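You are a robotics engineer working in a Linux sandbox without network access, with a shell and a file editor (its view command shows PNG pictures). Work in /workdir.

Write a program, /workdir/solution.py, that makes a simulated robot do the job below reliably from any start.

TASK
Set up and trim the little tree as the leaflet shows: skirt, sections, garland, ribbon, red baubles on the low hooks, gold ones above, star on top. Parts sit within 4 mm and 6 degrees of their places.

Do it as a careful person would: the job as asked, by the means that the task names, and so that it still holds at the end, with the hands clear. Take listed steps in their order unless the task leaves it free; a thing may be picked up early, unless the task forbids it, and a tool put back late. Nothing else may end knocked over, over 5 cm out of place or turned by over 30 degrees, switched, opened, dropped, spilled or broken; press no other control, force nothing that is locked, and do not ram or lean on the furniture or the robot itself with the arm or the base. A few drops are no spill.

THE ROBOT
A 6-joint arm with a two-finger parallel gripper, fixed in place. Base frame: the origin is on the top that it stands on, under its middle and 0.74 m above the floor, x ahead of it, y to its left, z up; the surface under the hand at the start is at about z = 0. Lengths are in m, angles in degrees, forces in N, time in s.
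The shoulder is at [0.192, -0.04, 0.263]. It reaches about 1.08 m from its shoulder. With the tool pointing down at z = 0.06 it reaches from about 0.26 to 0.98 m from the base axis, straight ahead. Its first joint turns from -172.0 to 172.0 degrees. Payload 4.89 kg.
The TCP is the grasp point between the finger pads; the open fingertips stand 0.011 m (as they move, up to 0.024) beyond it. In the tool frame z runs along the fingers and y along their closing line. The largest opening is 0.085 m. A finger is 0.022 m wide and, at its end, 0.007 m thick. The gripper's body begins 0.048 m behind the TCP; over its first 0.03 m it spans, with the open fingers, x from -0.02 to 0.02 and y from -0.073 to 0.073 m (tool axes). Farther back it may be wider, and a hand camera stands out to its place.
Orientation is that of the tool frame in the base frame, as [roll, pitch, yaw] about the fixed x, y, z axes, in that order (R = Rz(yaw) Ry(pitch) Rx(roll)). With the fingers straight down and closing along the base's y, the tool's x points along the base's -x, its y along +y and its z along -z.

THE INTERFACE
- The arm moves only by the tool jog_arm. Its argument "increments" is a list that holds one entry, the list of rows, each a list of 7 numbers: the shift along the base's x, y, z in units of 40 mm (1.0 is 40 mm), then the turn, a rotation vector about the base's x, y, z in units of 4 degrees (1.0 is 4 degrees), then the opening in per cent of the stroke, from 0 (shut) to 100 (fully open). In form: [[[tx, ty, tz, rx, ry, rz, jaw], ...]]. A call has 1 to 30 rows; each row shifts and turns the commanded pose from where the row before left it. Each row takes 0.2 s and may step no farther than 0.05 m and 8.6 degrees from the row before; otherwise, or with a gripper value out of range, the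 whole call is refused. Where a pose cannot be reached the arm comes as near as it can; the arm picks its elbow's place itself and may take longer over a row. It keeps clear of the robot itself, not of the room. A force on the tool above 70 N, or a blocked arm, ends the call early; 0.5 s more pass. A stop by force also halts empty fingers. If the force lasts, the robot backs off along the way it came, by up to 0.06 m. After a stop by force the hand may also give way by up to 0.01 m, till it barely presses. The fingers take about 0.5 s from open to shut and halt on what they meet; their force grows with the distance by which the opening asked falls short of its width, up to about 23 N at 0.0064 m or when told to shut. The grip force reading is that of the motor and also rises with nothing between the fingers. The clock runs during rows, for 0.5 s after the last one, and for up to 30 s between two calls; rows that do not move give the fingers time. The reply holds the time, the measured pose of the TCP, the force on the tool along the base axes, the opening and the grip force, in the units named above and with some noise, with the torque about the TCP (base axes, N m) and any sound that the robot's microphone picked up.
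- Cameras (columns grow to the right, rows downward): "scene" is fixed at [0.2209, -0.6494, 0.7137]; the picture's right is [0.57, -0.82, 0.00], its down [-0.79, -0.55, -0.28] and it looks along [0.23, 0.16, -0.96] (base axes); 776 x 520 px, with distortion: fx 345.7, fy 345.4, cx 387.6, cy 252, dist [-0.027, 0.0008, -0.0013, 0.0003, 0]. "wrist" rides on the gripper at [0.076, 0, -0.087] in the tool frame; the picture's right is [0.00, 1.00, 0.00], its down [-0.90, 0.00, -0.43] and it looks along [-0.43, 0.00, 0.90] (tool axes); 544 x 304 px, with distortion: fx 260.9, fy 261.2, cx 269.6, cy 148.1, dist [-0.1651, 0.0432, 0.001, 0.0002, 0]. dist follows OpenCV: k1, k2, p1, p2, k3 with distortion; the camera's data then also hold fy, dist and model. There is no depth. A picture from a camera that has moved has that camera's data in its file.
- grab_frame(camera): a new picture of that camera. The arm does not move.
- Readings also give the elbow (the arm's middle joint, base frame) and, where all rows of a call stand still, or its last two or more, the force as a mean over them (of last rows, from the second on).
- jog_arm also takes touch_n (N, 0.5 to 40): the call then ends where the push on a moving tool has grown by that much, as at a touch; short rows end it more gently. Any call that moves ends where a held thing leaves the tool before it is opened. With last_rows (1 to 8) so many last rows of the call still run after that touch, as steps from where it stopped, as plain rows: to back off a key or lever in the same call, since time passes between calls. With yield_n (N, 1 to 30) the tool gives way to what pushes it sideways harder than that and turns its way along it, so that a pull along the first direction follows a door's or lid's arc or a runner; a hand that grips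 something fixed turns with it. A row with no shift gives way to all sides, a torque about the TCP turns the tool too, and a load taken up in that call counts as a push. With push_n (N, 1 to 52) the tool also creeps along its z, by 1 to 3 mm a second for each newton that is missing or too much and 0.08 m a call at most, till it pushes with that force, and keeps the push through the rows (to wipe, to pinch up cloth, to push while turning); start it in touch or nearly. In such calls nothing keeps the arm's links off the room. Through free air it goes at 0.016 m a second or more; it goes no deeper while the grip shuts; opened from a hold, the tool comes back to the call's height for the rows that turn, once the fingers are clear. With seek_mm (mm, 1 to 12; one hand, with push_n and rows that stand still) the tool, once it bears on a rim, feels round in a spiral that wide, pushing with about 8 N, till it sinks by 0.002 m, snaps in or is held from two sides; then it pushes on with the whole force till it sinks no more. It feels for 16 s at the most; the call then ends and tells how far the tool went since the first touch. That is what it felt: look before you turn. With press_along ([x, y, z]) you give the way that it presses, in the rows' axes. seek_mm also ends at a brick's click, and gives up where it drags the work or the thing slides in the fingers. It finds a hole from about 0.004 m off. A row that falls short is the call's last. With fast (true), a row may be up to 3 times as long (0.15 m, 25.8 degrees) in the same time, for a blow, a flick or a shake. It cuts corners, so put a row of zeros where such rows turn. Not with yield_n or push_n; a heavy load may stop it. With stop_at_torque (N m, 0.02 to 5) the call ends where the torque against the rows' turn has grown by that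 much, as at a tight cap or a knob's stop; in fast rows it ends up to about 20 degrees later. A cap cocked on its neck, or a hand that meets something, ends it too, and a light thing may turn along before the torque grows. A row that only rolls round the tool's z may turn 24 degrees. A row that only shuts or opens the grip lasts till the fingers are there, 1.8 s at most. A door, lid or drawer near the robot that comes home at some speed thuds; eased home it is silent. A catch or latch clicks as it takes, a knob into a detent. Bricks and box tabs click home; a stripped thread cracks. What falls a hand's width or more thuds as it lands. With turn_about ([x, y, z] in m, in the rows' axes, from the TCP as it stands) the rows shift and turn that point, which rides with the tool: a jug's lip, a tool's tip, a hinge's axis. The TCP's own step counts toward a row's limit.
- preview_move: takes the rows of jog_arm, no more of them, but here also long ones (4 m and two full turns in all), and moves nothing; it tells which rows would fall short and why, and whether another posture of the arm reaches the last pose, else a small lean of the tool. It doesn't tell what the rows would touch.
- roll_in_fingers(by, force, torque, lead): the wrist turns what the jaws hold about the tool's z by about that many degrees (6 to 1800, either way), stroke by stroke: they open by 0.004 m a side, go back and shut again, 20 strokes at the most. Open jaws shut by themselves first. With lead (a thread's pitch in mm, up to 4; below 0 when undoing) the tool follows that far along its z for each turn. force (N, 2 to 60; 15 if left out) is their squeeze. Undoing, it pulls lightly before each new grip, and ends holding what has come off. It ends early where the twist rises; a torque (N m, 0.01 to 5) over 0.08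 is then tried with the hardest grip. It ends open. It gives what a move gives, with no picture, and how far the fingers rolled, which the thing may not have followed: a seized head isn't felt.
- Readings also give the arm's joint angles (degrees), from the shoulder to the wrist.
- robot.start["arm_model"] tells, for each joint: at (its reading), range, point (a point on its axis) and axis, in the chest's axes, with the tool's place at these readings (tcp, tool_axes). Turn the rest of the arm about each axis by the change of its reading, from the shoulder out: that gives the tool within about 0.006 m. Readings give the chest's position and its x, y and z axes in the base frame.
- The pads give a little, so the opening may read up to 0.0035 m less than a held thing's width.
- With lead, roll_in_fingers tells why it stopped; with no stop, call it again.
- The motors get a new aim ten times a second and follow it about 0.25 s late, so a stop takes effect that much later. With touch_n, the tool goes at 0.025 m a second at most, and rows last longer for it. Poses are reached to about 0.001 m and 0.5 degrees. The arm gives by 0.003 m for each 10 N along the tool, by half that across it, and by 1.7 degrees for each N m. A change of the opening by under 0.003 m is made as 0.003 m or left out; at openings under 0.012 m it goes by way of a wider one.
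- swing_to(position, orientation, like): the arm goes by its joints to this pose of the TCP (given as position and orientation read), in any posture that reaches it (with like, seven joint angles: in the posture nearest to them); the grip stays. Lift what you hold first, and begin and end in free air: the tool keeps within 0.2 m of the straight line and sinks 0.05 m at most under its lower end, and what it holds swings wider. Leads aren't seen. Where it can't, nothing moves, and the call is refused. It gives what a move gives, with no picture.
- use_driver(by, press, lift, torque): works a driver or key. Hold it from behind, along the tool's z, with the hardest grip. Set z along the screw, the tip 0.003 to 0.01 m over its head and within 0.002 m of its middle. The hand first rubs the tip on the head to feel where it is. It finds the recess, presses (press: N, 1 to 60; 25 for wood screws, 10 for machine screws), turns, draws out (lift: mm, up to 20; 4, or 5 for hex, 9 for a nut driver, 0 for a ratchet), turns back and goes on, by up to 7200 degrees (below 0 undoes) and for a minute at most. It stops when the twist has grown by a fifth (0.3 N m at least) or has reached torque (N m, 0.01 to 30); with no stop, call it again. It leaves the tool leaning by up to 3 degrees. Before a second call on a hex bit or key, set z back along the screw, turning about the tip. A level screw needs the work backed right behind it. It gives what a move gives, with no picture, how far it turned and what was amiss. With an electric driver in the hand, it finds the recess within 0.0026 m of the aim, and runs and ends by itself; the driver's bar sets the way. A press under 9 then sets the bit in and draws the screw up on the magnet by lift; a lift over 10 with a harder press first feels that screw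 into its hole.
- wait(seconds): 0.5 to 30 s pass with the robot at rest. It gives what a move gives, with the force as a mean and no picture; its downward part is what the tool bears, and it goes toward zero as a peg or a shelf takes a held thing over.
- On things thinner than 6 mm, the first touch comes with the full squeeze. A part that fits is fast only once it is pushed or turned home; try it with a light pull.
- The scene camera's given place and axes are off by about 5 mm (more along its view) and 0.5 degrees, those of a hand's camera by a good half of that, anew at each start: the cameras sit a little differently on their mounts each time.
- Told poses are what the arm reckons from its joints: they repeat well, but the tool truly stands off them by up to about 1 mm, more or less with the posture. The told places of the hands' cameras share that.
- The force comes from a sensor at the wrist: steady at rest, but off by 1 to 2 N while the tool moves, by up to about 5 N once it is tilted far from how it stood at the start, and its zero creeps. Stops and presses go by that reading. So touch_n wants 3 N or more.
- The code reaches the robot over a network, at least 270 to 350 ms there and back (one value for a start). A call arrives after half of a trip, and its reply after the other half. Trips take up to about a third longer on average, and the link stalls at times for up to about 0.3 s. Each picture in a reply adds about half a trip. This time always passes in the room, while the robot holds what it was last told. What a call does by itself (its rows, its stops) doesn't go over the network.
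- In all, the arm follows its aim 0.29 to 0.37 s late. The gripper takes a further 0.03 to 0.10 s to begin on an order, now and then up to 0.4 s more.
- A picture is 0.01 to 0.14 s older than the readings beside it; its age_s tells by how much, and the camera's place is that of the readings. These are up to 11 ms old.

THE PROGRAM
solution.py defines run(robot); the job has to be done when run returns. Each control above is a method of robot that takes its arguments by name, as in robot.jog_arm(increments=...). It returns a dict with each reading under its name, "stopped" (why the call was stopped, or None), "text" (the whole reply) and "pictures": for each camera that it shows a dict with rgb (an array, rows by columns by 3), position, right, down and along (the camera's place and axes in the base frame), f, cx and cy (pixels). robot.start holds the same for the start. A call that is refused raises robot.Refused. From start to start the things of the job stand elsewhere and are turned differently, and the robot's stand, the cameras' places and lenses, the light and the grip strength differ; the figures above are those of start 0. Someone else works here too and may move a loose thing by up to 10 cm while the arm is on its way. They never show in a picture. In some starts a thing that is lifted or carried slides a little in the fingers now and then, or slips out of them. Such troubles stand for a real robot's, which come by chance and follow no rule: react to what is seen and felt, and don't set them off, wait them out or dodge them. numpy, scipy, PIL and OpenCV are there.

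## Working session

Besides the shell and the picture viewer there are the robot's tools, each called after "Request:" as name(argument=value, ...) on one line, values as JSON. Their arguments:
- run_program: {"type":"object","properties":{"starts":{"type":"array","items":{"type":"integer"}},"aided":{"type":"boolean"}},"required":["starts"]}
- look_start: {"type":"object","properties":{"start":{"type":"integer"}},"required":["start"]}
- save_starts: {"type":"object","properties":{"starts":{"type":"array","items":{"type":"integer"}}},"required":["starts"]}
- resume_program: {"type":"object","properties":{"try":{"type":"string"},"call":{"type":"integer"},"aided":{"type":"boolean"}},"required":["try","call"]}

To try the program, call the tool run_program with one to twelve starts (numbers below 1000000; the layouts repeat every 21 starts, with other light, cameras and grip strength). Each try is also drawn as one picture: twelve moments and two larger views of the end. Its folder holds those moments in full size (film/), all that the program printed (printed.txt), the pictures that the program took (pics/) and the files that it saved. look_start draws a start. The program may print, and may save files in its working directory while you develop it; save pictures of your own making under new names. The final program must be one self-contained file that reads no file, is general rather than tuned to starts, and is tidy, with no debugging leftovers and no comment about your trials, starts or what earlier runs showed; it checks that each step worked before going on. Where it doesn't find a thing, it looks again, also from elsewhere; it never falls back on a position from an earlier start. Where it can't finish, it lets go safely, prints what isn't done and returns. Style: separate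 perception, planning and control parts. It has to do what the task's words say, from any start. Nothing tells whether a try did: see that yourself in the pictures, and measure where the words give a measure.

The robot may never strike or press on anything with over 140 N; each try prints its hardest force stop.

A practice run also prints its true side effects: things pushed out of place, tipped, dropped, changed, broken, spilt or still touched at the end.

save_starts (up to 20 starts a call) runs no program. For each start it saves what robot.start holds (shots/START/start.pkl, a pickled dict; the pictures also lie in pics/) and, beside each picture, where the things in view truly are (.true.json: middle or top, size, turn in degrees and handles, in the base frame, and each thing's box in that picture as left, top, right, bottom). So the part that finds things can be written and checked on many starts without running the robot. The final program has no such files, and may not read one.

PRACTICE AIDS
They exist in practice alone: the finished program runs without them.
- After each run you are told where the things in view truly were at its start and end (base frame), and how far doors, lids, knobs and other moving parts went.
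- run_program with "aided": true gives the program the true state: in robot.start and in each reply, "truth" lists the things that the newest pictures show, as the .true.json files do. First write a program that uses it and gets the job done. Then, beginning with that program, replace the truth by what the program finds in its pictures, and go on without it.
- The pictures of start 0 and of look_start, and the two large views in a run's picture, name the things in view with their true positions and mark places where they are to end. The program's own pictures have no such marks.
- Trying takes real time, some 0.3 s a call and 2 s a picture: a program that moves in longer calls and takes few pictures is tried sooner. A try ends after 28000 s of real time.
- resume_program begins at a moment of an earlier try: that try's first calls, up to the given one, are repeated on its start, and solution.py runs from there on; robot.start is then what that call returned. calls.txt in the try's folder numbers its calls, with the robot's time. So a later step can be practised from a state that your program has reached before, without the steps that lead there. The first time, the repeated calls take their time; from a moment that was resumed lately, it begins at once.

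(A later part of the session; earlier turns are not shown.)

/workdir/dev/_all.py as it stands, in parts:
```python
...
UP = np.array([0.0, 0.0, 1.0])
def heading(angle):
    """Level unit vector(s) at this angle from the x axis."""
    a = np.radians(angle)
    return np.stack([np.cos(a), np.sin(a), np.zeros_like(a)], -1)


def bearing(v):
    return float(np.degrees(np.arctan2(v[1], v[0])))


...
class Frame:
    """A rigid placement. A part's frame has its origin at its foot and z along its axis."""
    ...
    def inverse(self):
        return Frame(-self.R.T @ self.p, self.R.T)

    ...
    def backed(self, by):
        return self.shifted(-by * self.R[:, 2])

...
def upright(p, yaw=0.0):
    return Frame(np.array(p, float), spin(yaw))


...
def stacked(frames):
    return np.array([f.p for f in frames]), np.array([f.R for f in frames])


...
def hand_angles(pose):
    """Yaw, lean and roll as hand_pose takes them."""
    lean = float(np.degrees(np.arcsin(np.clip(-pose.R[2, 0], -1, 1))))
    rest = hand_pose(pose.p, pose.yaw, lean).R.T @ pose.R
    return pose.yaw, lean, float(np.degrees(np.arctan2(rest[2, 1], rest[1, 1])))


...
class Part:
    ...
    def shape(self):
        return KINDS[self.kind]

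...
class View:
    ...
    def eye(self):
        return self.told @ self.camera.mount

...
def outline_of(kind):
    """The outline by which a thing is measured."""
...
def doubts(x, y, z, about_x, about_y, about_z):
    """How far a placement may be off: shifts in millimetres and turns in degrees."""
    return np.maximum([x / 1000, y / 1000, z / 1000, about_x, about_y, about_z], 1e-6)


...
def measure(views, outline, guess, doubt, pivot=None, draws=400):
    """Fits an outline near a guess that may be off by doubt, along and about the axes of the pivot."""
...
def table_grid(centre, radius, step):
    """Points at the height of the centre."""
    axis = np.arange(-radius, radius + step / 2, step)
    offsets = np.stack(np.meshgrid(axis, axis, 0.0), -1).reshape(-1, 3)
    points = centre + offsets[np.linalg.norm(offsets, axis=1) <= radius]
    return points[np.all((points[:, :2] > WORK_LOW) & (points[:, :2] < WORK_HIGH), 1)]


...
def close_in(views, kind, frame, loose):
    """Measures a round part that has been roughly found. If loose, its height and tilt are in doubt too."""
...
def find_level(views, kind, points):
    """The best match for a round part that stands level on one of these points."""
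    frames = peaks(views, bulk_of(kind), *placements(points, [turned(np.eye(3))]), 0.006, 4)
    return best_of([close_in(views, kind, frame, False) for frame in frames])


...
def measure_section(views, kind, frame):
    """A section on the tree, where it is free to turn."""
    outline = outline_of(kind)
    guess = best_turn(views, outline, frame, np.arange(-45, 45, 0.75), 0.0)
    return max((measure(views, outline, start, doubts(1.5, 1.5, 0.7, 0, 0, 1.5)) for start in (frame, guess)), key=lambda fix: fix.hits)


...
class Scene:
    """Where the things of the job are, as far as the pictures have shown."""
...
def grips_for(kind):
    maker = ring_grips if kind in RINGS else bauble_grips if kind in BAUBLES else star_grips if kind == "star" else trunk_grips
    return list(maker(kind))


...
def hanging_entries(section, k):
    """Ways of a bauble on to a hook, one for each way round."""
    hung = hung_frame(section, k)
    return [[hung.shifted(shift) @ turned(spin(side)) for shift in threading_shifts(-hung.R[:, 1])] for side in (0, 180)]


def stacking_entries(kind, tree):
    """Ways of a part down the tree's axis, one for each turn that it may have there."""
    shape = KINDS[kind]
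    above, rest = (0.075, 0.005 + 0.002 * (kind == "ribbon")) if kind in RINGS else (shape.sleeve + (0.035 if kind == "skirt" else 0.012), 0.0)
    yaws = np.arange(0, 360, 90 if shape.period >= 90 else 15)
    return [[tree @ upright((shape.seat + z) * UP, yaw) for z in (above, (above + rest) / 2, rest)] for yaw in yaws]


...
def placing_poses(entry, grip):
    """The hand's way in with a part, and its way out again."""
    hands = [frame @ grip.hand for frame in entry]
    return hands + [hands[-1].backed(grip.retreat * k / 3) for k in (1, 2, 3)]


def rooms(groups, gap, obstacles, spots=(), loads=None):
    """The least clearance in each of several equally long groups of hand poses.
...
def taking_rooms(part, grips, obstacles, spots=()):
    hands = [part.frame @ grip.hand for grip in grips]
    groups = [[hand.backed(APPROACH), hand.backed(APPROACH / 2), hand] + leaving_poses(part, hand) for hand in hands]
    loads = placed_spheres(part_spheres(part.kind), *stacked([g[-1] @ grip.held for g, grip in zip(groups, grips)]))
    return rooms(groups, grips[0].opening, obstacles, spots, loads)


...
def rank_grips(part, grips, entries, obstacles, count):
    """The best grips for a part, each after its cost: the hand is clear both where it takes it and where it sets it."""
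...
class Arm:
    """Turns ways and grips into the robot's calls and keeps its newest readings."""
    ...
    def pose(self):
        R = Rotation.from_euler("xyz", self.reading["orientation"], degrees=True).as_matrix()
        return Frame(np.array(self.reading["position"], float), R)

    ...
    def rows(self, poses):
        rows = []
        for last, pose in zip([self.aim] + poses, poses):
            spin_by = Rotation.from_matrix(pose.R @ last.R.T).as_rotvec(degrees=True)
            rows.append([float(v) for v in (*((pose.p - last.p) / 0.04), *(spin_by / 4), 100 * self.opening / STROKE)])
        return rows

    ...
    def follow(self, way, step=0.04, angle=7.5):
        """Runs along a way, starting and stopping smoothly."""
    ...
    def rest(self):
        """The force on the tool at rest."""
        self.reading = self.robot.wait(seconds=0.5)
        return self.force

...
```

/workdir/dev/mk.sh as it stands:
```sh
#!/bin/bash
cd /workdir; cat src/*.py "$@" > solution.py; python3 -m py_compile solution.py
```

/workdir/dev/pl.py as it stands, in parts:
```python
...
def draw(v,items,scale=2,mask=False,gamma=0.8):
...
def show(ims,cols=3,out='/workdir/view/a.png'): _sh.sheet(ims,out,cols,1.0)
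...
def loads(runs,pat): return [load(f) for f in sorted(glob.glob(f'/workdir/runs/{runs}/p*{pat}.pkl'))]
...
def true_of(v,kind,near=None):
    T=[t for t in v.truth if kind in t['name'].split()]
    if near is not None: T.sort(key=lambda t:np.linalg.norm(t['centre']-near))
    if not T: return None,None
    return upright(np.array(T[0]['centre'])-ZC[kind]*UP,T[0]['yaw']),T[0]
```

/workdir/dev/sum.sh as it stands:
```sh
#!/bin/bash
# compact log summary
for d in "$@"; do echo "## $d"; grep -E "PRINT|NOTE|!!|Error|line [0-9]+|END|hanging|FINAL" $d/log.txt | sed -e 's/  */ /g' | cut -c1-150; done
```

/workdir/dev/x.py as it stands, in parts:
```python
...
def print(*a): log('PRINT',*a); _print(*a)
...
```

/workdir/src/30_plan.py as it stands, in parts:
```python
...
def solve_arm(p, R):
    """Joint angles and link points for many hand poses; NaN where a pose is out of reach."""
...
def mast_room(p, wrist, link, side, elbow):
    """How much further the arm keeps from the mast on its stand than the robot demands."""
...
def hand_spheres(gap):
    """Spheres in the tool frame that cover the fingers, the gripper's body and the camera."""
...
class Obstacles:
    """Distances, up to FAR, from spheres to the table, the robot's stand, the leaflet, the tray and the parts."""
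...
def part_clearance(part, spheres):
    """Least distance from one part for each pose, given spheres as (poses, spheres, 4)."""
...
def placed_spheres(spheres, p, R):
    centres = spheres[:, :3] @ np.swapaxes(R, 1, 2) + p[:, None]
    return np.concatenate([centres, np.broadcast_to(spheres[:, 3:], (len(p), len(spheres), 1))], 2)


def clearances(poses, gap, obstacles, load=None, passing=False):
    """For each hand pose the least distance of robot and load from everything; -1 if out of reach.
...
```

```bash
cd /workdir; dev/sum.sh runs/029_start35 | uniq -c | head -40; grep -n -B12 -A12 "held up" runs/029_start35/log.txt | cut -c1-220 | head -90
```

```text
      1 ## runs/029_start35
      1 NOTE drops ['red', 'gold', 'star']
      1 NOTE push ribbon 2.3
      1 NOTE push ribbon 2.2
      1 PRINT Trouble: the hand was held up on its way.
      1  !! MOVED p051_red_locate_sight small tree section [ 0. 0. 0. 34.] 0
      1  !! MOVED p051_red_locate_sight middle tree section [ 0. 0. 0. 37.] 0
      1  !! MOVED p054_red_locate_sight small tree section [-4. -1. 0. 1.] 1
      1  !! MOVED p054_red_locate_sight middle tree section [-3. -1. 0. 0.] 1
      1  !! MOVED p055_red_fit_hang large tree section [ 48. 2. -26. 2.] 29
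      1  !! MOVED p055_red_fit_hang small tree section [125. -11. -47. 37.] 31
      1  !! MOVED p055_red_fit_hang middle tree section [ 85. -3. -36. 18.] 31
      1  !! MOVED p057_red_take_close_on large tree section [ 5. -23. -15. -11.] 17
      1  !! MOVED p057_red_take_close_on small tree section [-23. -11. -2. -23.] 18
      1  !! MOVED p057_red_take_close_on middle tree section [ -8. -19. -9. -32.] 18
      1 PRINT Trouble: the hand was held up on its way.
      1  !! MOVED p058_red_build_check_tree little tree stand [-18. -4. 0. -11.] 0
      1  !! MOVED p058_red_build_check_tree large tree section [-18. -12. -1. -6.] 17
      1  !! MOVED p058_red_build_check_tree small tree section [-22. -33. -1. -10.] 19
      1  !! MOVED p058_red_build_check_tree middle tree section [-21. -21. -1. -11.] 19
      1  !! MOVED p058_red_build_check_tree little tree skirt [-16. -4. 0. -11.] 0
      1 NOTE drop red bauble 2 0.28 [ 0.3093 -0.3888 0.0362] tree [ 0.3219 -0.5892]
      1 NOTE slip at [ 0.3203 -0.3843 0.0665] from [ 0.2618 -0.3537 0.0054]
      1 PRINT Trouble: the red bauble 2 slipped out of the fingers.
      1 PRINT Trouble: there is no place to look from.
      1  fix large !!NO 0.14/36 [ 0.3243 -0.5127 0.0703] yaw 62.8 tilt 0.0 err 3 36 42 y-41 tilt 0/17 
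      1  fix large !!NO 0.06/36 [ 0.3237 -0.5126 0.0702] yaw 61.2 tilt 0.0 err 3 36 42 y-43 tilt 0/17 
      1  fix large !!NO 0.06/48 [ 0.3242 -0.5128 0.0702] yaw 62.3 tilt 0.0 err 3 36 42 y-42 tilt 0/17 
      1  fix large !!NO 0.04/48 [ 0.3237 -0.513 0.0702] yaw 60.9 tilt 0.0 err 3 36 42 y-43 tilt 0/17 
      1  fix large !!NO 0.06/48 [ 0.3238 -0.5126 0.0702] yaw 61.3 tilt 0.0 err 3 36 42 y-43 tilt 0/17 
      1 PRINT Trouble: the large section is not in its place.
      1  fix middle !!NO 0.10/27 [ 0.3767 -0.5616 0.1447] yaw 0.7 tilt 0.0 err 37 -2 46 y-40 tilt 0/19 
      1 PRINT Trouble: there is no way to grip the large section.
      1  fix middle !!NO 0.08/24 [ 0.3316 -0.5719 0.1447] yaw -1.7 tilt 0.0 err -8 -12 46 y-43 tilt 0/19 
      2 PRINT Trouble: the large section cannot be made out.
      1  fix middle !!NO 0.04/24 [ 0.3312 -0.5741 0.1447] yaw -0.4 tilt 0.0 err -9 -14 46 y-41 tilt 0/19 
      1 PRINT Trouble: the large section cannot be made out.
      1  fix middle !!NO 0.14/12 [ 0.2903 -0.5821 0.1447] yaw 79.4 tilt 0.0 err -50 -22 46 y38 tilt 0/19 
      1  !! MOVED p109_large_locate_sight small tree section [ -1. 0. 0. -17.] 19
      2 PRINT Trouble: there is no way to grip the large section.
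134-     fix small OK 0.26/68 [ 0.2876 -0.5156  0.2497] yaw -0.7 tilt 0.6 err 0 -1 1 y-1 tilt 1/1 change [ 0.3  0.7 -0. ] [ 0.6 -0.3 -0.6]
135-     jog {'touch_n': 12} t 439.6 [0.2866, -0.5176, 0.313] left [ -0.    1.  -12.5] F [-1.2, 0.3, 1.9] gap 0.0099 stopped in row 25: the force on the tool changed by as much as was ask
136-  # p045_small_stack_check_place t 448.2 hand [ 0.169 -0.516  0.4  ] [-180.   30.   -0.]
137-     fix small OK 0.20/91 [ 0.2847 -0.516   0.2115] yaw 0.9 tilt 0.0 err -1 0 -1 y-0 tilt 0/0 
138-== red t 448.2 cpu 39
139-  # p046_red_fit_hang t 453.1 hand [ 0.21  -0.389  0.192] [120.  15.   0.]
140-     fix large OK 0.50/48 [ 0.2864 -0.5151  0.0702] yaw 29.6 tilt 0.0 err -1 1 -0 y-0 tilt 0/0 
141-  # p047_red_locate_sight t 456.8 hand [ 0.262 -0.346  0.153] [120. -20.   0.]
142-     fix tray OK 0.63/151 [ 0.2409 -0.307   0.    ] yaw 88.2 tilt 0.0  
143-   grip red bauble 2 [90. 26. -0.] world [178.  26.   0.]
144-  # p048_red_take_close_on t 464.1 hand [ 0.238 -0.353  0.079] [178.  26.  -0.]
145-     fix red OK 0.56/65 [ 0.2633 -0.3541  0.0056] yaw 86.9 tilt 1.9 err 0 -1 -0 y-1 tilt 2/0 
146:PRINT Trouble: the hand was held up on its way.
147-     jog {'touch_n': 10} t 471.1 [0.2339, -0.3519, 0.1031] left [-1.3  0.8  3.6] F [0.2, 0.9, -0.2] gap 0.0343 None
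148-  # p049_red_build_check_tree t 475.5 hand [ 0.332 -0.516  0.392] [180. -20.   0.]
149-     fix large OK 0.63/40 [ 0.2825 -0.5155  0.0702] yaw 29.9 tilt 0.0 err -4 0 -0 y1 tilt 0/0 
150-  # p050_red_build_check_tree t 480.5 hand [ 0.408 -0.515  0.132] [-180.  -60.   -0.]
151-     fix large OK 0.48/31 [ 0.1693 -0.5691  0.0702] yaw 39.2 tilt 0.0 err -118 -53 -0 y10 tilt 0/0 
152-== red t 480.5 cpu 44
153-  # p051_red_locate_sight t 485.1 hand [ 0.285 -0.307  0.152] [180. -20.   0.]
154-   !! MOVED p051_red_locate_sight small tree section [ 0.  0.  0. 34.] 0
155-   !! MOVED p051_red_locate_sight middle tree section [ 0.  0.  0. 37.] 0
156-     fix tray OK 0.60/170 [ 0.241  -0.3071  0.    ] yaw 88.3 tilt 0.0  
157-  # p052_red_locate_sight t 489.3 hand [ 0.245 -0.344  0.112] [150.  20.  -0.]
158-  # p053_red_locate_sight t 493.5 hand [ 0.245 -0.363  0.11 ] [-150.   20.    0.]
--
164-   !! MOVED p055_red_fit_hang large tree section [ 48.   2. -26.   2.] 29
165-   !! MOVED p055_red_fit_hang small tree section [125. -11. -47.  37.] 31
166-   !! MOVED p055_red_fit_hang middle tree section [ 85.  -3. -36.  18.] 31
167-     fix large OK 0.27/27 [ 0.1689 -0.5681  0.0702] yaw 60.0 tilt 0.0 err -165 -54 26 y29 tilt 0/29 
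168-  # p056_red_locate_sight t 519.1 hand [ 0.199 -0.295  0.153] [-15. -20.   0.]
169-     fix tray OK 0.65/168 [ 0.2411 -0.3071  0.    ] yaw 88.3 tilt 0.0  
170-   grip red bauble 1 [-90.  41.  -0.] world [-2. 41. -0.]
171-  # p057_red_take_close_on t 525.7 hand [ 0.302 -0.4    0.073] [-2. 41. -1.]
172-   !! MOVED p057_red_take_close_on large tree section [  5. -23. -15. -11.] 17
173-   !! MOVED p057_red_take_close_on small tree section [-23. -11.  -2. -23.] 18
174-   !! MOVED p057_red_take_close_on middle tree section [ -8. -19.  -9. -32.] 18
175-     fix red OK 0.71/65 [ 0.2605 -0.3998  0.0056] yaw 88.2 tilt 0.5 err -0 -1 -0 y0 tilt 0/0 
176:PRINT Trouble: the hand was held up on its way.
177-     jog {'touch_n': 10} t 533.0 [0.3082, -0.3996, 0.0814] left [ 6.9 -3.3  9.3] F [-1.0, 0.4, -0.2] gap 0.0348 None
178-  # p058_red_build_check_tree t 537.5 hand [ 0.124 -0.569  0.392] [ -0. -20.  -0.]
179-   !! MOVED p058_red_build_check_tree little tree stand [-18.  -4.   0. -11.] 0
180-   !! MOVED p058_red_build_check_tree large tree section [-18. -12.  -1.  -6.] 17
181-   !! MOVED p058_red_build_check_tree small tree section [-22. -33.  -1. -10.] 19
182-   !! MOVED p058_red_build_check_tree middle tree section [-21. -21.  -1. -11.] 19
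183-   !! MOVED p058_red_build_check_tree little tree skirt [-16.  -4.   0. -11.] 0
184-     fix large OK 0.23/36 [ 0.3021 -0.559   0.0702] yaw 10.4 tilt 0.0 err -19 -10 42 y-4 tilt 0/17 
185-  # p059_red_build_check_tree t 550.4 hand [ 0.335 -0.438  0.13 ] [-105.  -60.    0.]
186-     fix large OK 0.31/48 [ 0.3219 -0.5892  0.0702] yaw 46.4 tilt 0.0 err 1 -40 42 y32 tilt 0/17 
187-== red t 550.4 cpu 48
188-  # p060_red_locate_sight t 554.7 hand [ 0.253 -0.264  0.153] [-105.  -20.    0.]
```

View /workdir/runs/029_start35/film.png

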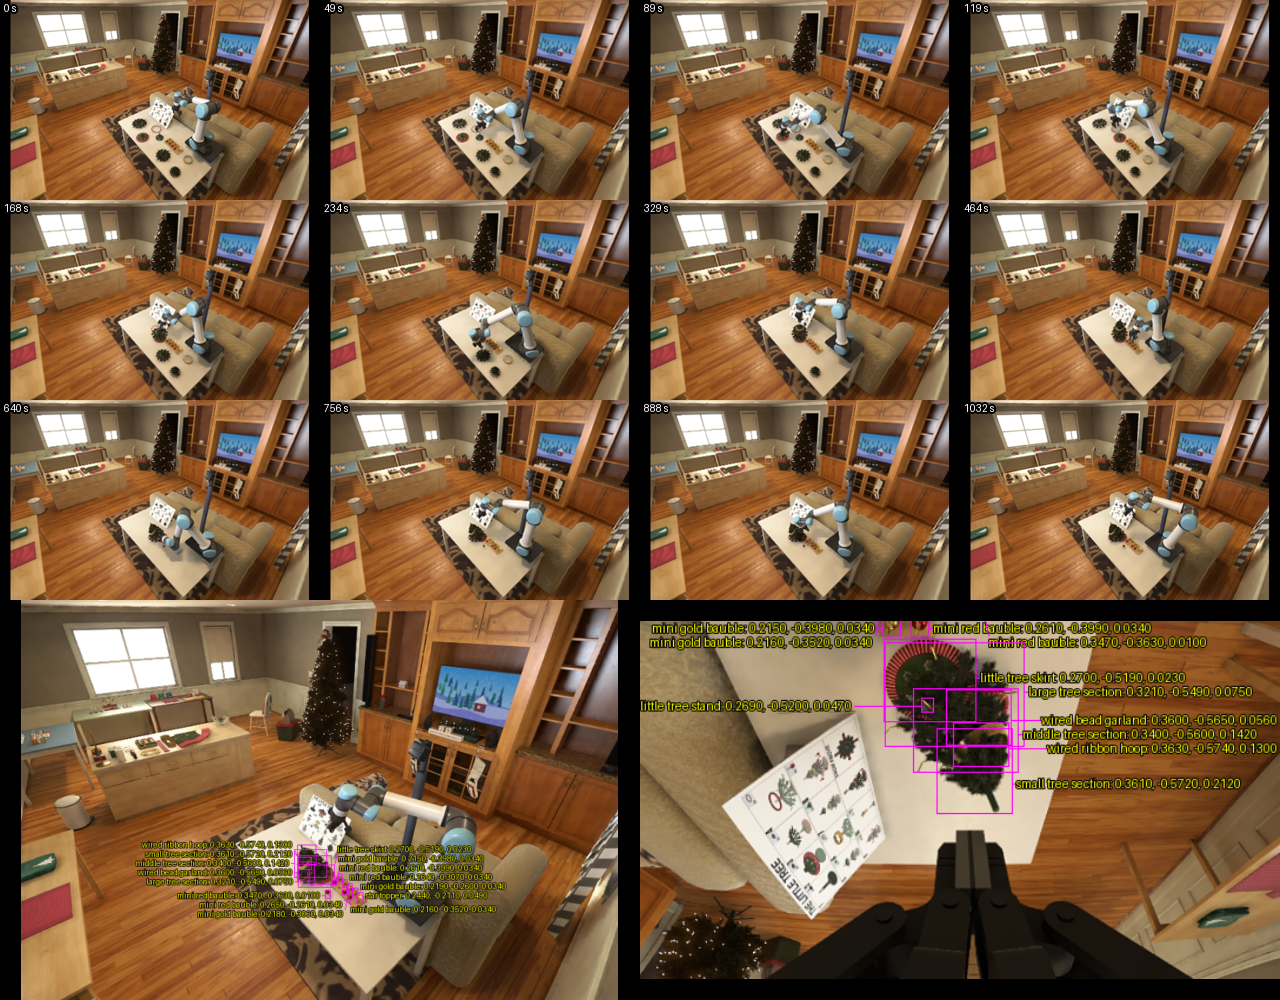

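```bash
cd /workdir; grep -n -E "46[0-9]\.[0-9]|47[0-5]\.[0-9]" runs/029_start35/calls.txt | cut -c1-400 | head -20; ls runs/029_start35 | grep -v pkl | head; sed -n 1,3p runs/029_start35/calls.txt | cut -c1-300; grep -n -A8 "grip red bauble 2" runs/028_start35/log.txt | head -24 | cut -c1-200
```

```text
212:212 460.0 s preview_move
213:213 460.4 s preview_move
214:214 464.1 s jog_arm
215:215 464.4 s grab_frame
216:216 466.7 s jog_arm
217:217 468.1 s wait
218:218 471.1 s jog_arm
219:219 471.7 s preview_move
220:220 475.5 s jog_arm
221:221 475.9 s grab_frame
calls.txt
film
film.png
log.txt
pics
printed.txt
solution.py
1 1.9 s jog_arm
2 2.4 s preview_move
3 6.0 s jog_arm
143:   grip red bauble 2 [-90. -26.  -0.] world [ -2. -26.  -0.]
144-  # p048_red_take_close_on t 477.8 hand [ 0.238 -0.353  0.081] [ -2. -26.   0.]
145-     fix red OK 0.79/65 [ 0.2622 -0.3541  0.0057] yaw 87.3 tilt 1.6 err 0 -0 -0 y-1 tilt 2/0 
146-     jog {'touch_n': 5} t 484.4 [0.257, -0.3527, 0.0389] left [ 0.4 -0.3  0.2] F [-0.2, 0.9, -0.3] gap 0.0343 None
147-     shut to 0.0279
148-  # p049_red_take_gauge t 488.7 hand [ 0.246 -0.351  0.07 ] [ -2. -26.  -2.]
149-     fix red OK 0.40/39 [ 0.2504 -0.3528  0.0371] yaw 86.4 tilt 3.0 err -0 -0 -1 y-2 tilt 3/5 change [-0.7  0.4  0.3] [ 0.8  1.2 -0.7]
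150-NOTE drop red bauble 2 0.24 [ 0.2504 -0.3525  0.2237] tree [ 0.2868 -0.516 ]
151-     shut to 0.0
```

```bash
cd /workdir; cat > /tmp/t2.py <<'E'
exec(open('/workdir/dev/pl.py').read())
vs=loads('029_start35','04[89]*')+loads('029_start35','050*')+loads('029_start35','051*')
show([draw(v,[],scale=1) for v in vs],2)
E
python3 /tmp/t2.py
```

```text
(no output)
```

View /workdir/view/a.png

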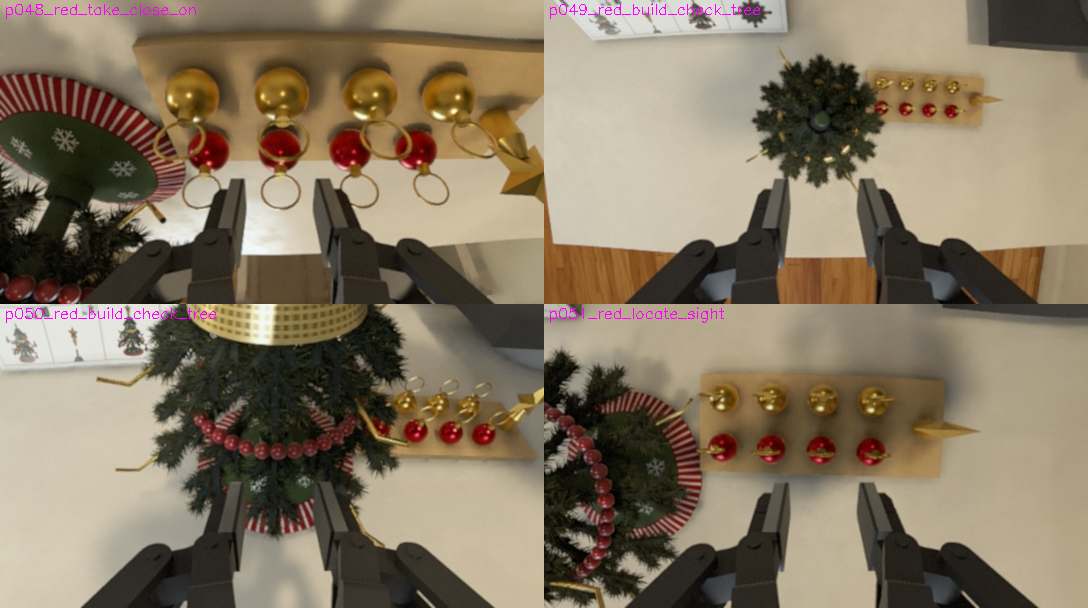

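```bash
cd /workdir; cat > /tmp/e.py <<'E'

def run(robot):
    arm=Arm(robot); arm.opening=0.0345
    np.set_printoptions(precision=4,suppress=True,linewidth=200)
    print(robot.start['text'][:600])
    p0=arm.pose
    for k in range(1,5):
        g=p0.backed(-0.009*k)
        print('PREVIEW',robot.preview_move(increments=[arm.rows([g])])['text'][:300])
        arm.follow([g],0.02,5); arm.rest()
        a,links=solve_arm(*stacked([g]))
        print(k,1000*(g.p-arm.pose.p),arm.force,arm.reading['joint angles'] if 'joint angles' in arm.reading else '',a,mast_room(g.p[None],*links),clearances([g],0.03,Obstacles([])))
        print(arm.reading['text'][:200])
E
dev/mk.sh /tmp/e.py
```

```text
(no output)
```

Request:
resume_program(try="029_start35", call=215)

```text
start 35: the program ran to its end; ended at 479 s after 12 calls; force stops 0; side effects: none; picture: runs/030_start35/film.png
truly, at the start (base frame, m): little tree stand middle [0.287, -0.516, 0.047], turned 98.0 degrees; mini red bauble middle [0.261, -0.399, 0.034], turned 88.0 degrees; mini red bauble middle [0.262, -0.353, 0.034], turned 88.0 degrees; large tree section middle [0.341, -0.907, 0.047], turned 97.0 degrees; mini red bauble middle [0.264, -0.307, 0.034], turned 88.0 degrees; mini red bauble middle [0.265, -0.261, 0.034], turned 88.0 degrees; small tree section middle [0.46, -0.059, 0.05], turned 82.0 degrees; mini gold bauble middle [0.215, -0.398, 0.034], turned 88.0 degrees; mini gold bauble middle [0.216, -0.352, 0.034], turned 88.0 degrees; wired bead garland middle [0.224, -0.665, 0.005], turned 86.0 degrees; mini gold bauble middle [0.218, -0.306, 0.034], turned 88.0 degrees; mini gold bauble middle [0.219, -0.26, 0.034], turned 88.0 degrees; middle tree section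 middle [0.425, -0.285, 0.044], turned 90.0 degrees; wired ribbon hoop middle [0.253, -0.069, 0.009], turned 72.0 degrees; star topper middle [0.244, -0.21, 0.049], turned 88.0 degrees; little tree skirt middle [0.453, -0.66, 0.022], turned 91.0 degrees
truly, at the end (base frame, m): little tree stand middle [0.287, -0.516, 0.047], turned 98.0 degrees; mini red bauble middle [0.261, -0.399, 0.034], turned 88.0 degrees; mini red bauble middle [0.262, -0.353, 0.034], turned 88.0 degrees; large tree section middle [0.287, -0.516, 0.117], turned 122.0 degrees; mini red bauble middle [0.264, -0.307, 0.034], turned 88.0 degrees; mini red bauble middle [0.265, -0.261, 0.034], turned 88.0 degrees; small tree section middle [0.286, -0.516, 0.262], turned 85.0 degrees; mini gold bauble middle [0.215, -0.398, 0.034], turned 88.0 degrees; mini gold bauble middle [0.216, -0.352, 0.034], turned 88.0 degrees; wired bead garland middle [0.288, -0.515, 0.11], turned -33.0 degrees; mini gold bauble middle [0.218, -0.306, 0.034], turned 88.0 degrees; mini gold bauble middle [0.219, -0.26, 0.034], turned 88.0 degrees; middle tree section middle [0.287, -0.516, 0.188], turned 121.0 degrees; wired ribbon hoop middle [0.287, -0.516, 0.184], turned 74.0 degrees; star topper middle [0.244, -0.21, 0.049], turned 88.0 degrees; little tree skirt middle [0.286, -0.515, 0.023], turned 98.0 degrees
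taken
PREVIEW every row is in reach
1 [ 0.215  -0.2278  0.1971] [0.2 0.8 0.1] [-99.7, 16.2, 0.0, 147.0, 159.4, 64.5, -98.5] [[-99.6703  16.2491 146.9676 159.463   64.4558 -98.4444]] [0.0206] [0.04]
t: 468.2
position: [0.2414, -0.3529, 0.0711]
orientation: [179.9, 25.7, 177.9]
wrist_force: [0.2, 0.8, 0.1]
mean force: [0.09, 0.77, 0.05]
moment: [-0.09, 0.03, -0.01]
finger_gap: 0.0343
grasp_force: 
PREVIEW every row is in reach
2 [0.13   0.2443 0.0943] [0.3 0.9 0.5] [-99.0, 18.4, 0.0, 146.9, 161.9, 64.5, -97.7] [[-99.0009  18.3794 146.9728 161.9181  64.4139 -97.7037]] [0.0237] [0.0378]
t: 471.8
position: [0.2454, -0.3535, 0.0631]
orientation: [179.9, 25.7, 177.9]
wrist_force: [0.3, 0.9, 0.5]
mean force: [0.29, 0.88, 0.5]
moment: [-0.12, 0.08, -0.02]
finger_gap: 0.0343
grasp_force: 0
PREVIEW every row is in reach
3 [-0.2549  0.0165 -0.2086] [0.1 0.5 0.2] [-98.3, 20.5, 0.0, 146.9, 164.3, 64.4, -96.9] [[-98.3326  20.5221 146.9233 164.331   64.3757 -96.964 ]] [0.027] [0.0297]
t: 475.4
position: [0.2497, -0.3534, 0.0553]
orientation: [179.9, 25.7, 177.9]
wrist_force: [0.1, 0.5, 0.2]
mean force: [-0.03, 0.65, 0.25]
moment: [-0.04, 0.03, 0.01]
finger_gap: 0.0343
grasp_force: 
PREVIEW every row is in reach
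4 [-0.3399 -0.5114 -0.2114] [ 0.   0.5 -0.1] [-97.6, 22.6, 0.0, 146.8, 166.6, 64.4, -96.1] [[-97.6657  22.6702 146.8192 166.6948  64.3413 -96.2252]] [0.0304] [0.0216]
t: 479.1
position: [0.2537, -0.353, 0.0472]
orientation: [179.9, 25.7, 177.9]
wrist_force: [0.0, 0.5, -0.1]
mean force: [0.03, 0.41, -0.19]
moment: [-0.05, 0.0, -0.01]
finger_gap: 0.0343
grasp_force:
```

```bash
cd /workdir; cat > /tmp/e.py <<'E'

def run(robot):
    arm=Arm(robot); arm.opening=0.0345
    np.set_printoptions(precision=4,suppress=True,linewidth=200)
    print(robot.start['text'][:900])
    for k in range(2):
        arm.rest(); print(arm.reading['position'],arm.reading['orientation'],arm.force,arm.reading['moment'])
E
dev/mk.sh /tmp/e.py
```

```text
(no output)
```

Request:
resume_program(try="029_start35", call=216)

```text
start 35: the program ran to its end; ended at 470 s after 2 calls; force stops 0; side effects: mini low is still touched; picture: runs/031_start35/film.png
truly, at the start (base frame, m): little tree stand middle [0.287, -0.516, 0.047], turned 98.0 degrees; mini red bauble middle [0.261, -0.399, 0.034], turned 88.0 degrees; mini red bauble middle [0.262, -0.353, 0.034], turned 88.0 degrees; large tree section middle [0.341, -0.907, 0.047], turned 97.0 degrees; mini red bauble middle [0.264, -0.307, 0.034], turned 88.0 degrees; mini red bauble middle [0.265, -0.261, 0.034], turned 88.0 degrees; small tree section middle [0.46, -0.059, 0.05], turned 82.0 degrees; mini gold bauble middle [0.215, -0.398, 0.034], turned 88.0 degrees; mini gold bauble middle [0.216, -0.352, 0.034], turned 88.0 degrees; wired bead garland middle [0.224, -0.665, 0.005], turned 86.0 degrees; mini gold bauble middle [0.218, -0.306, 0.034], turned 88.0 degrees; mini gold bauble middle [0.219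, -0.26, 0.034], turned 88.0 degrees; middle tree section middle [0.425, -0.285, 0.044], turned 90.0 degrees; wired ribbon hoop middle [0.253, -0.069, 0.009], turned 72.0 degrees; star topper middle [0.244, -0.21, 0.049], turned 88.0 degrees; little tree skirt middle [0.453, -0.66, 0.022], turned 91.0 degrees
truly, at the end (base frame, m): little tree stand middle [0.287, -0.515, 0.047], turned 98.0 degrees; mini red bauble middle [0.261, -0.399, 0.034], turned 88.0 degrees; mini red bauble middle [0.262, -0.353, 0.034], turned 88.0 degrees; large tree section middle [0.285, -0.513, 0.118], turned 118.0 degrees; mini red bauble middle [0.264, -0.307, 0.034], turned 88.0 degrees; mini red bauble middle [0.265, -0.261, 0.034], turned 88.0 degrees; small tree section middle [0.279, -0.503, 0.262], turned 82.0 degrees; mini gold bauble middle [0.215, -0.398, 0.034], turned 88.0 degrees; mini gold bauble middle [0.216, -0.352, 0.034], turned 88.0 degrees; wired bead garland middle [0.287, -0.512, 0.11], turned -36.0 degrees; mini gold bauble middle [0.218, -0.306, 0.034], turned 88.0 degrees; mini gold bauble middle [0.219, -0.26, 0.034], turned 88.0 degrees; middle tree section middle [0.282, -0.508, 0.188], turned 118.0 degrees; wired ribbon hoop middle [0.283, -0.508, 0.185], turned 70.0 degrees; star topper middle [0.244, -0.21, 0.049], turned 88.0 degrees; little tree skirt middle [0.286, -0.514, 0.023], turned 98.0 degrees
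t: 466.7
position: [0.2463, -0.3524, 0.0602]
orientation: [-178.5, 27.6, 177.3]
wrist_force: [-3.4, 6.0, 11.2]
moment: [-0.63, 0.22, -0.35]
finger_gap: 0.0341
grasp_force: 0.0
joint angles: [-100.2, 19.9, 0.0, 148.7, 166.3, 62.4, -97.7]
elbow: [0.0409, -0.1431, 0.6631]
joints allow a turn about the tool's z of: [270.0, -70.0]
chest position: [-0.0, -0.0001, 0.2631]
chest axes: [[1.0, 0.0, 0.0001], [0.0, 1.0, -0.0001], [-0.0001, 0.0001, 1.0]]
[0.2464, -0.3523, 0.0601] [-178.5, 27.6, 177.4] [-2.9  6.3 10.9] [-0.66, 0.23, -0.34]
[0.2465, -0.3523, 0.0601] [-178.4, 27.6, 177.4] [-2.8  6.4 11. ] [-0.68, 0.26, -0.32]
```

```bash
cd /workdir; cat > /tmp/t3.py <<'E'
exec(open('/workdir/dev/pl.py').read())
v=loads('029_start35','048*')[0]
P=v.parts; b=P['red 2']; 
ob=Obstacles([p for p in P.values() if p is not b],v.tray)
print({n:(np.round(p.frame.p,3),round(p.frame.yaw)) for n,p in P.items() if n in('large','red 2','stand')})
ent=[e for k in range(4) for e in hanging_entries(P['large'],k)]
for g in grips_for('red'):
    a=np.round(hand_angles(g.hand))
    if abs(abs(a[0])-90)<1 and abs(a[1])<42:
        hand=b.frame@g.hand
        print(a,round(g.cost,2),np.round(1000*clearances([hand.backed(d) for d in (0.045,0.035,0.03,0.0225,0.015,0.01,0.005,0)],g.opening,ob),1),np.round(1000*taking_rooms(b,[g],ob),1))
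for k in range(4):
    e=hanging_entries(P['large'],k)
    print(k,[(round(c,2),np.round(hand_angles(g.hand))) for c,g in rank_grips(b,grips_for('red'),e,ob,3)])
# where is the contact
hand=Frame(np.array([0.2464,-0.3523,0.0601]),Rotation.from_euler('xyz',[-178.5,27.6,177.4],degrees=True).as_matrix())
S=placed_spheres(hand_spheres(0.0341),*stacked([hand]))[0]
d=part_clearance(P['large'],S[:,None]); k=np.argsort(d)[:3]; print(d[k],hand_spheres(0.0341)[k])
for r,z in ((0.12,0.0042),(0.134,0.0145)): print(hand.inverse()(P['large'].frame(r*heading(90)+z*UP)))
E
python3 /tmp/t3.py
```

```text
{'stand': (array([ 0.287, -0.516, -0.   ]), 0), 'large': (array([ 0.286, -0.515,  0.07 ]), 30), 'red 2': (array([ 0.262, -0.354,  0.006]), 88)}
[90. 26. -0.] 0.04 [ 9.3  1.8 -0.3  0.6 -1.8 -2.6 -1.4 -0.4] [[-0.4]]
[-90.  26.   0.] 0.04 [  6.8   5.1   2.5   0.3  -3.9  -7.3  -9.6 -10.1] [[-10.1]]
[90. 33.  0.] 0.01 [-1000.  -1000.  -1000.  -1000.     -9.7   -11.2    -7.9    -5.7] [[-1000.]]
[-90.  33.  -0.] 0.01 [  8.6   3.1   1.3  -1.7  -6.8  -9.2 -10.2  -9.2] [[-9.2]]
[90. 41. -0.] 0.02 [-1000. -1000. -1000. -1000. -1000. -1000. -1000. -1000.] [[-1000.]]
[-90.  41.  -0.] 0.02 [  6.    2.6  -0.8  -5.4  -8.6  -9.2 -10.  -13.4] [[-13.4]]
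[ 90. -26.   0.] 0.34 [  6.8   5.1   2.5   0.3  -3.9  -7.3  -9.6 -10.1] [[-10.1]]
[-90. -26.  -0.] 0.34 [ 9.3  1.8 -0.3  0.6 -1.8 -2.6 -1.4 -0.4] [[-0.4]]
[ 90. -33.  -0.] 0.71 [  8.6   3.1   1.3  -1.7  -6.8  -9.2 -10.2  -9.2] [[-9.2]]
[-90. -33.   0.] 0.71 [-1000.  -1000.  -1000.  -1000.     -9.7   -11.2    -7.9    -5.7] [[-1000.]]
[ 90. -41.  -0.] 0.72 [  6.    2.6  -0.8  -5.4  -8.6  -9.2 -10.  -13.4] [[-13.4]]
[-90. -41.  -0.] 0.72 [-1000. -1000. -1000. -1000. -1000. -1000. -1000. -1000.] [[-1000.]]
0 [(np.float64(3.04), array([-75.,  49.,  -0.])), (np.float64(3.34), array([105., -49.,  -0.])), (np.float64(3.53), array([-75.,  41.,  -0.]))]
1 [(np.float64(4.92), array([90., 26., -0.])), (np.float64(5.22), array([-90., -26.,  -0.]))]
2 [(np.float64(3.04), array([-75.,  49.,  -0.])), (np.float64(3.34), array([105., -49.,  -0.])), (np.float64(3.53), array([-75.,  41.,  -0.]))]
3 [(np.float64(4.68), array([90., 26., -0.])), (np.float64(4.71), array([-75.,  41.,  -0.])), (np.float64(4.92), array([-90., -26.,  -0.]))]
[0.0002 0.0026 0.0071] [[ 0.005  -0.0411 -0.0249  0.008 ]
 [ 0.     -0.0476 -0.0419  0.012 ]
 [-0.005  -0.0411 -0.0249  0.008 ]]
[ 0.0081 -0.0597 -0.0188]
[ 0.0099 -0.0482 -0.0317]
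```

```bash
cd /workdir; cat > /tmp/t4.py <<'E'
exec(open('/workdir/dev/pl.py').read())
ims=[]
for v in loads('02[5-9]*','*check_tree'):
    tree=[p for p in v.parts.values() if p.fitted]
    w=max(tree,key=lambda p:p.shape.radius)
    T,t=true_of(v,w.kind)
    if T is None or np.linalg.norm(T.p-w.frame.p)>0.02: continue
    sc=Scene(); 
    a=close_in([v],w.kind,w.frame,False); b=find_level([v],w.kind,table_grid(w.frame.p,0.13,0.006))
    c=measure_section([v],w.kind,w.frame) if w.shape.hook else measure([v],outline_of(w.kind),w.frame,doubts(2,2,0,0,0,0))
    f=lambda x:'%s %.0f/%.0f'%(np.round(1000*(x.frame.p-T.p)[:2]),x.hits,x.sought) if x else None
    print(v.run,v.name[:4],w.kind,len(tree),'z%.2f'%v.eye.p[2],'known',np.round(1000*(w.frame.p-T.p)[:2]),'| close',f(a),'| far',f(b),'| meas',f(c))
E
python3 /tmp/t4.py | awk '!s[$1 $3 $4 $5]++' | head -50
```

```text
025_start14 p034 large 5 z0.50 known [ 1. -1.] | close [ 1. -2.] 31/48 | far [ 1. -2.] 31/48 | meas [ 1. -2.] 31/48
025_start19 p073 large 10 z0.50 known [ 4. -3.] | close [ 0. -2.] 41/48 | far [ 0. -2.] 41/48 | meas [ 1. -2.] 40/48
025_start26 p029 large 4 z0.49 known [0. 1.] | close [-0.  2.] 29/36 | far [-0.  2.] 29/36 | meas [-0.  2.] 29/36
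025_start26 p110 large 15 z0.50 known [-1.  1.] | close [-1.  2.] 35/48 | far [-1.  3.] 35/48 | meas [-1.  2.] 35/48
025_start27 p030 large 4 z0.50 known [-1. -0.] | close [-0.  1.] 24/48 | far [-0.  1.] 24/48 | meas [-0.  1.] 23/48
025_start7 p030 large 4 z0.50 known [0. 1.] | close [-1.  0.] 19/36 | far [  9. -25.] 13/24 | meas [-1.  0.] 19/36
025_start7 p067 large 4 z0.30 known [-9. -6.] | close [-2.  1.] 22/35 | far [-5. -3.] 11/32 | meas [-8. -5.] 11/31
025_start9 p082 large 12 z0.50 known [3. 1.] | close [1. 1.] 36/46 | far [ 6. 11.] 19/38 | meas [1. 1.] 35/46
025_start9 p113 large 15 z0.50 known [1. 1.] | close [0. 1.] 26/48 | far [0. 1.] 26/48 | meas [0. 1.] 25/48
026_start9 p011 large 15 z0.50 known [1. 1.] | close [-0.  1.] 27/48 | far [-0.  1.] 27/48 | meas [0. 1.] 27/48
027_start9 p012 large 15 z0.50 known [1. 1.] | close [2. 1.] 28/48 | far [2. 1.] 28/48 | meas [2. 1.] 28/48
028_start30 p076 large 12 z0.50 known [-1. -2.] | close [ 1. -1.] 29/36 | far [ 1. -1.] 28/36 | meas [ 1. -1.] 29/36
028_start35 p050 large 7 z0.50 known [-1. -1.] | close [ 1. -0.] 25/37 | far [ 1. -0.] 25/37 | meas [ 1. -0.] 25/37
028_start35 p060 large 7 z0.24 known [2. 2.] | close [ 0. -1.] 19/48 | far [ 0. -1.] 19/48 | meas [ 0. -1.] 19/48
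028_start37 p048 large 7 z0.50 known [ 0. -1.] | close [1. 1.] 25/48 | far [1. 1.] 25/48 | meas [1. 1.] 25/48
028_start37 p050 large 7 z0.49 known [ 0. -1.] | close [ 2. -0.] 17/36 | far [ 2. -0.] 17/36 | meas [ 2. -0.] 17/36
028_start38 p048 large 7 z0.50 known [-0.  1.] | close [1. 0.] 33/36 | far [1. 0.] 33/36 | meas [1. 1.] 33/36
029_start30 p052 large 8 z0.50 known [-1. -1.] | close [1. 1.] 34/36 | far [1. 1.] 34/36 | meas [1. 1.] 34/36
029_start30 p080 large 11 z0.50 known [-1. -0.] | close [1. 0.] 42/48 | far [1. 0.] 43/48 | meas [1. 0.] 42/48
029_start30 p092 large 12 z0.50 known [-1. -0.] | close [-1. -1.] 42/48 | far [-1. -1.] 41/48 | meas [-1. -1.] 41/48
029_start30 p128 large 15 z0.50 known [-1.  1.] | close [-2. -1.] 20/36 | far [-2. -0.] 21/36 | meas [-2. -0.] 21/36
029_start30 p152 large 15 z0.24 known [-6. -6.] | close [-0. -1.] 25/48 | far [-0. -1.] 25/48 | meas [-1. -2.] 24/48
029_start35 p049 large 7 z0.50 known [-1.  1.] | close [-4.  0.] 25/40 | far [-5.  1.] 25/40 | meas [-4.  0.] 25/40
029_start35 p050 large 7 z0.24 known [-5.  2.] | close [ 0. -1.] 12/36 | far [-118.  -53.] 15/31 | meas [-2. -1.] 9/36
029_start37 p046 large 7 z0.49 known [ 1. -0.] | close [1. 0.] 21/36 | far [1. 0.] 21/36 | meas [1. 0.] 22/36
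029_start37 p086 large 9 z0.49 known [0. 1.] | close [0. 0.] 32/48 | far [ 0. -0.] 32/48 | meas [0. 0.] 32/48
029_start38 p046 large 7 z0.50 known [-1. -0.] | close [1. 0.] 33/36 | far [1. 0.] 33/36 | meas [1. 0.] 33/36
029_start38 p077 large 11 z0.50 known [0. 0.] | close [1. 1.] 30/36 | far [1. 0.] 30/36 | meas [1. 0.] 30/36
029_start38 p100 large 13 z0.50 known [0. 0.] | close [-1. -0.] 36/48 | far [-1.  0.] 36/48 | meas [-1.  0.] 36/48
029_start38 p130 large 15 z0.50 known [0. 1.] | close [-1.  1.] 20/36 | far [-1.  1.] 20/36 | meas [-1.  1.] 20/36
```

```bash
cd /workdir; cat > /tmp/t5.py <<'E'
exec(open('/workdir/dev/pl.py').read())
v=loads('029_start30','*star*')[-1]
P=v.parts; s=P['star']; print(v.name,s.frame.p,s.frame.tilt,bearing(s.frame.R[:,2]),[t for t in v.truth if 'star' in t['name']][0]['centre'])
ob=Obstacles([p for p in P.values() if p is not s],v.tray)
tree=upright(P['stand'].frame.p*[1,1,0],P['large'].frame.yaw); ent=stacking_entries('star',tree)
G=grips_for('star'); R=taking_rooms(s,G,ob)[:,0]
for g,r in zip(G,R):
    if r>-0.02: print(np.round(hand_angles(g.hand)),np.round(hand_angles(s.frame@g.hand)),round(1000*r,1),np.round(1000*rooms([placing_poses(e,g) for e in ent],g.release,ob)[:,0],1))
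ims=[draw(v,[(outline_of('star'),s.frame)],scale=1)]
vs=loads('029_start37','*red*'); ims+=[draw(w,[],scale=1) for w in vs[-3:]]
show(ims,2)
E
python3 /tmp/t5.py; grep -E "leaflet|NOTE" runs/029_start37/log.txt; grep -E "NOTE" runs/029_start30/log.txt
```

```text
p191_star_fit_align_hooks [ 0.3305 -0.2437  0.0072] 93.46598851897389 142.97816397209652 [0.299, -0.22, 0.008]
leaflet (array([ 0.1083, -0.8037,  0.    ]), 4.0)
NOTE drops ['red', 'gold', 'star']
NOTE drop red bauble 3 0.60 [ 0.2916 -0.498   0.2894] tree [ 0.3528 -0.4744]
NOTE slip at [ 0.2796 -0.4958  0.3199] from [ 0.2387 -0.2613  0.0055]
NOTE shift red bauble 3
NOTE shift red bauble 3
NOTE shift red bauble 3
NOTE shift red bauble 3
NOTE shift red bauble 3
NOTE shift red bauble 3
NOTE shift red bauble 3
NOTE shift red bauble 3
NOTE shift red bauble 3
NOTE shift red bauble 3
NOTE shift red bauble 3
NOTE shift red bauble 3
NOTE drops ['red', 'gold', 'star']
NOTE drop red bauble 2 0.29 [ 0.3382 -0.3519  0.105 ] tree [ 0.2919 -0.492 ]
NOTE slip at [ 0.3484 -0.3466  0.1355] from [ 0.2044 -0.3159  0.0053]
NOTE shift gold bauble 1
NOTE drop gold bauble 1 0.52 [ 0.1905 -0.3356  0.0863] tree [ 0.2919 -0.492 ]
NOTE slip at [ 0.191  -0.3364  0.1199] from [ 0.1651 -0.3663  0.0057]
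NOTE drop star 0.48 [ 0.1818 -0.2225  0.3409] tree [ 0.2919 -0.492 ]
NOTE slip at [ 0.2008 -0.2247  0.3603] from [ 0.167 -0.177  0.01 ]
```

View /workdir/view/a.png

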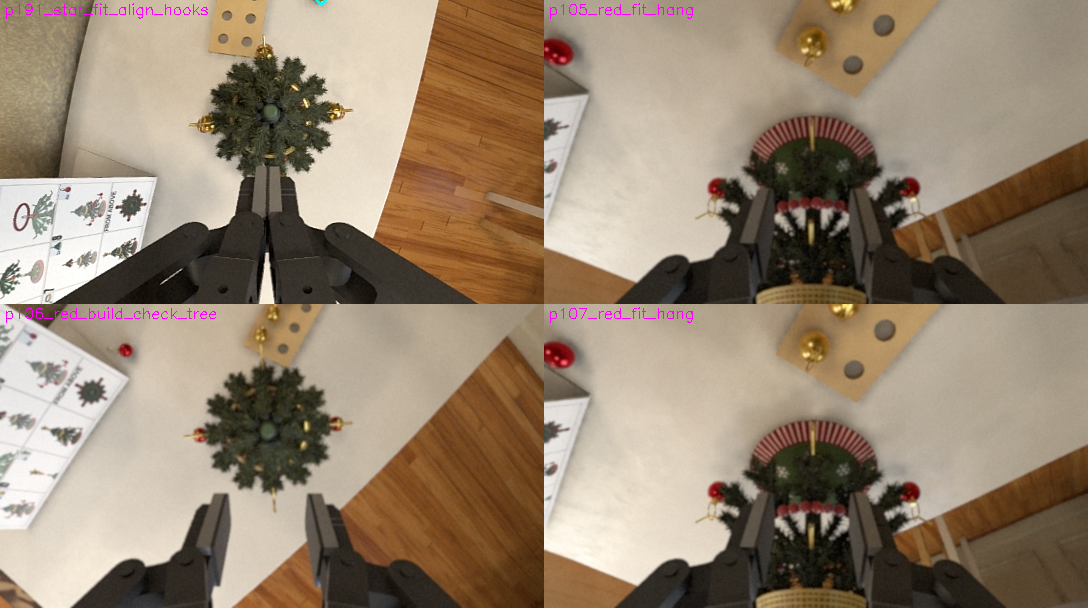

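```bash
cd /workdir; cat > /tmp/t5.py <<'E'
exec(open('/workdir/dev/pl.py').read())
v=loads('029_start30','*star*')[-1]
P=v.parts; s=P['star']; print(s.frame.R)
ob=Obstacles([p for p in P.values() if p is not s],v.tray)
tree=upright(P['stand'].frame.p*[1,1,0],P['large'].frame.yaw); ent=stacking_entries('star',tree)
G=grips_for('star'); R=taking_rooms(s,G,ob)[:,0]
for g,r in list(zip(G,R))[-8:]:
    h=s.frame@g.hand
    print(np.round(hand_angles(g.hand)),np.round(hand_angles(h)),round(1000*r,1),np.round(solve_arm(*stacked([h]))[0]),np.round(1000*rooms([placing_poses(e,g) for e in ent],g.release,ob)[:,0],1))
vs=loads('029_start30','*star_locate*')
ims=[draw(w,[(outline_of('star'),s.frame)],scale=1) for w in vs[-4:]]
show(ims,2)
E
python3 /tmp/t5.py; grep -E "fix.*star" runs/029_start30/log.txt | cut -c1-150 | tail -8
```

```text
[[-0.604  -0.0042 -0.7969]
 [-0.7936  0.0946  0.601 ]
 [ 0.0728  0.9955 -0.0605]]
[ 90. -68.  -0.] [ 141.  -18. -176.] -1000.0 [[ -77.  109.   81.  358.   75. -142.]] [    7.4 -1000.  -1000.      8.9]
[-90. -68.  -0.] [145.  25.   5.] -1000.0 [[-75.  53. 164. 240.  78. -36.]] [-1000.      8.9     7.4 -1000. ]
[90. 68. -0.] [-35. -25.  -5.] -1000.0 [[-75.  53. 164. 240.  78. 144.]] [    7.3     8.9 -1000.      9. ]
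[-90.  68.  -0.] [-39.  18. 176.] -1000.0 [[-77. 109.  81. 358.  75.  38.]] [-1000.      9.      7.3     8.9]
[ 90. -80.  -0.] [ 142.   -7. -176.] -1000.0 [[ -70.  108.   73.  358.   83. -147.]] [-1000.  -1000.  -1000.      8.8]
[-90. -80.  -0.] [144.  13.   4.] -1000.0 [[-67.  32. 158. 203.  87. -30.]] [-1000.      8.8 -1000.  -1000. ]
[90. 80. -0.] [-36. -13.  -4.] -1000.0 [[-67.  32. 158. 203.  87. 150.]] [    7.1     8.8 -1000.  -1000. ]
[-90.  80.  -0.] [-38.   7. 176.] -1000.0 [[-70. 108.  73. 358.  83.  33.]] [-1000.  -1000.      7.1     8.8]
     fix star OK 0.55/57 [ 0.167 -0.177  0.01 ] yaw 95.7 tilt 0.0 err -0 -1 -0 y-0 tilt 0/0 
     fix star OK 0.47/38 [ 0.166  -0.1773  0.0396] yaw 95.4 tilt 0.3 err -1 -0 -0 y-1 tilt 0/1 change [-0.  -0.6  0.2] [-0.2  0.1 -0.1]
     fix fallen star OK 0.61/62 [ 0.3305 -0.2437  0.0072] yaw -127.3 tilt 93.5 err 0 -0 -3 y3 tilt 93/94 
```

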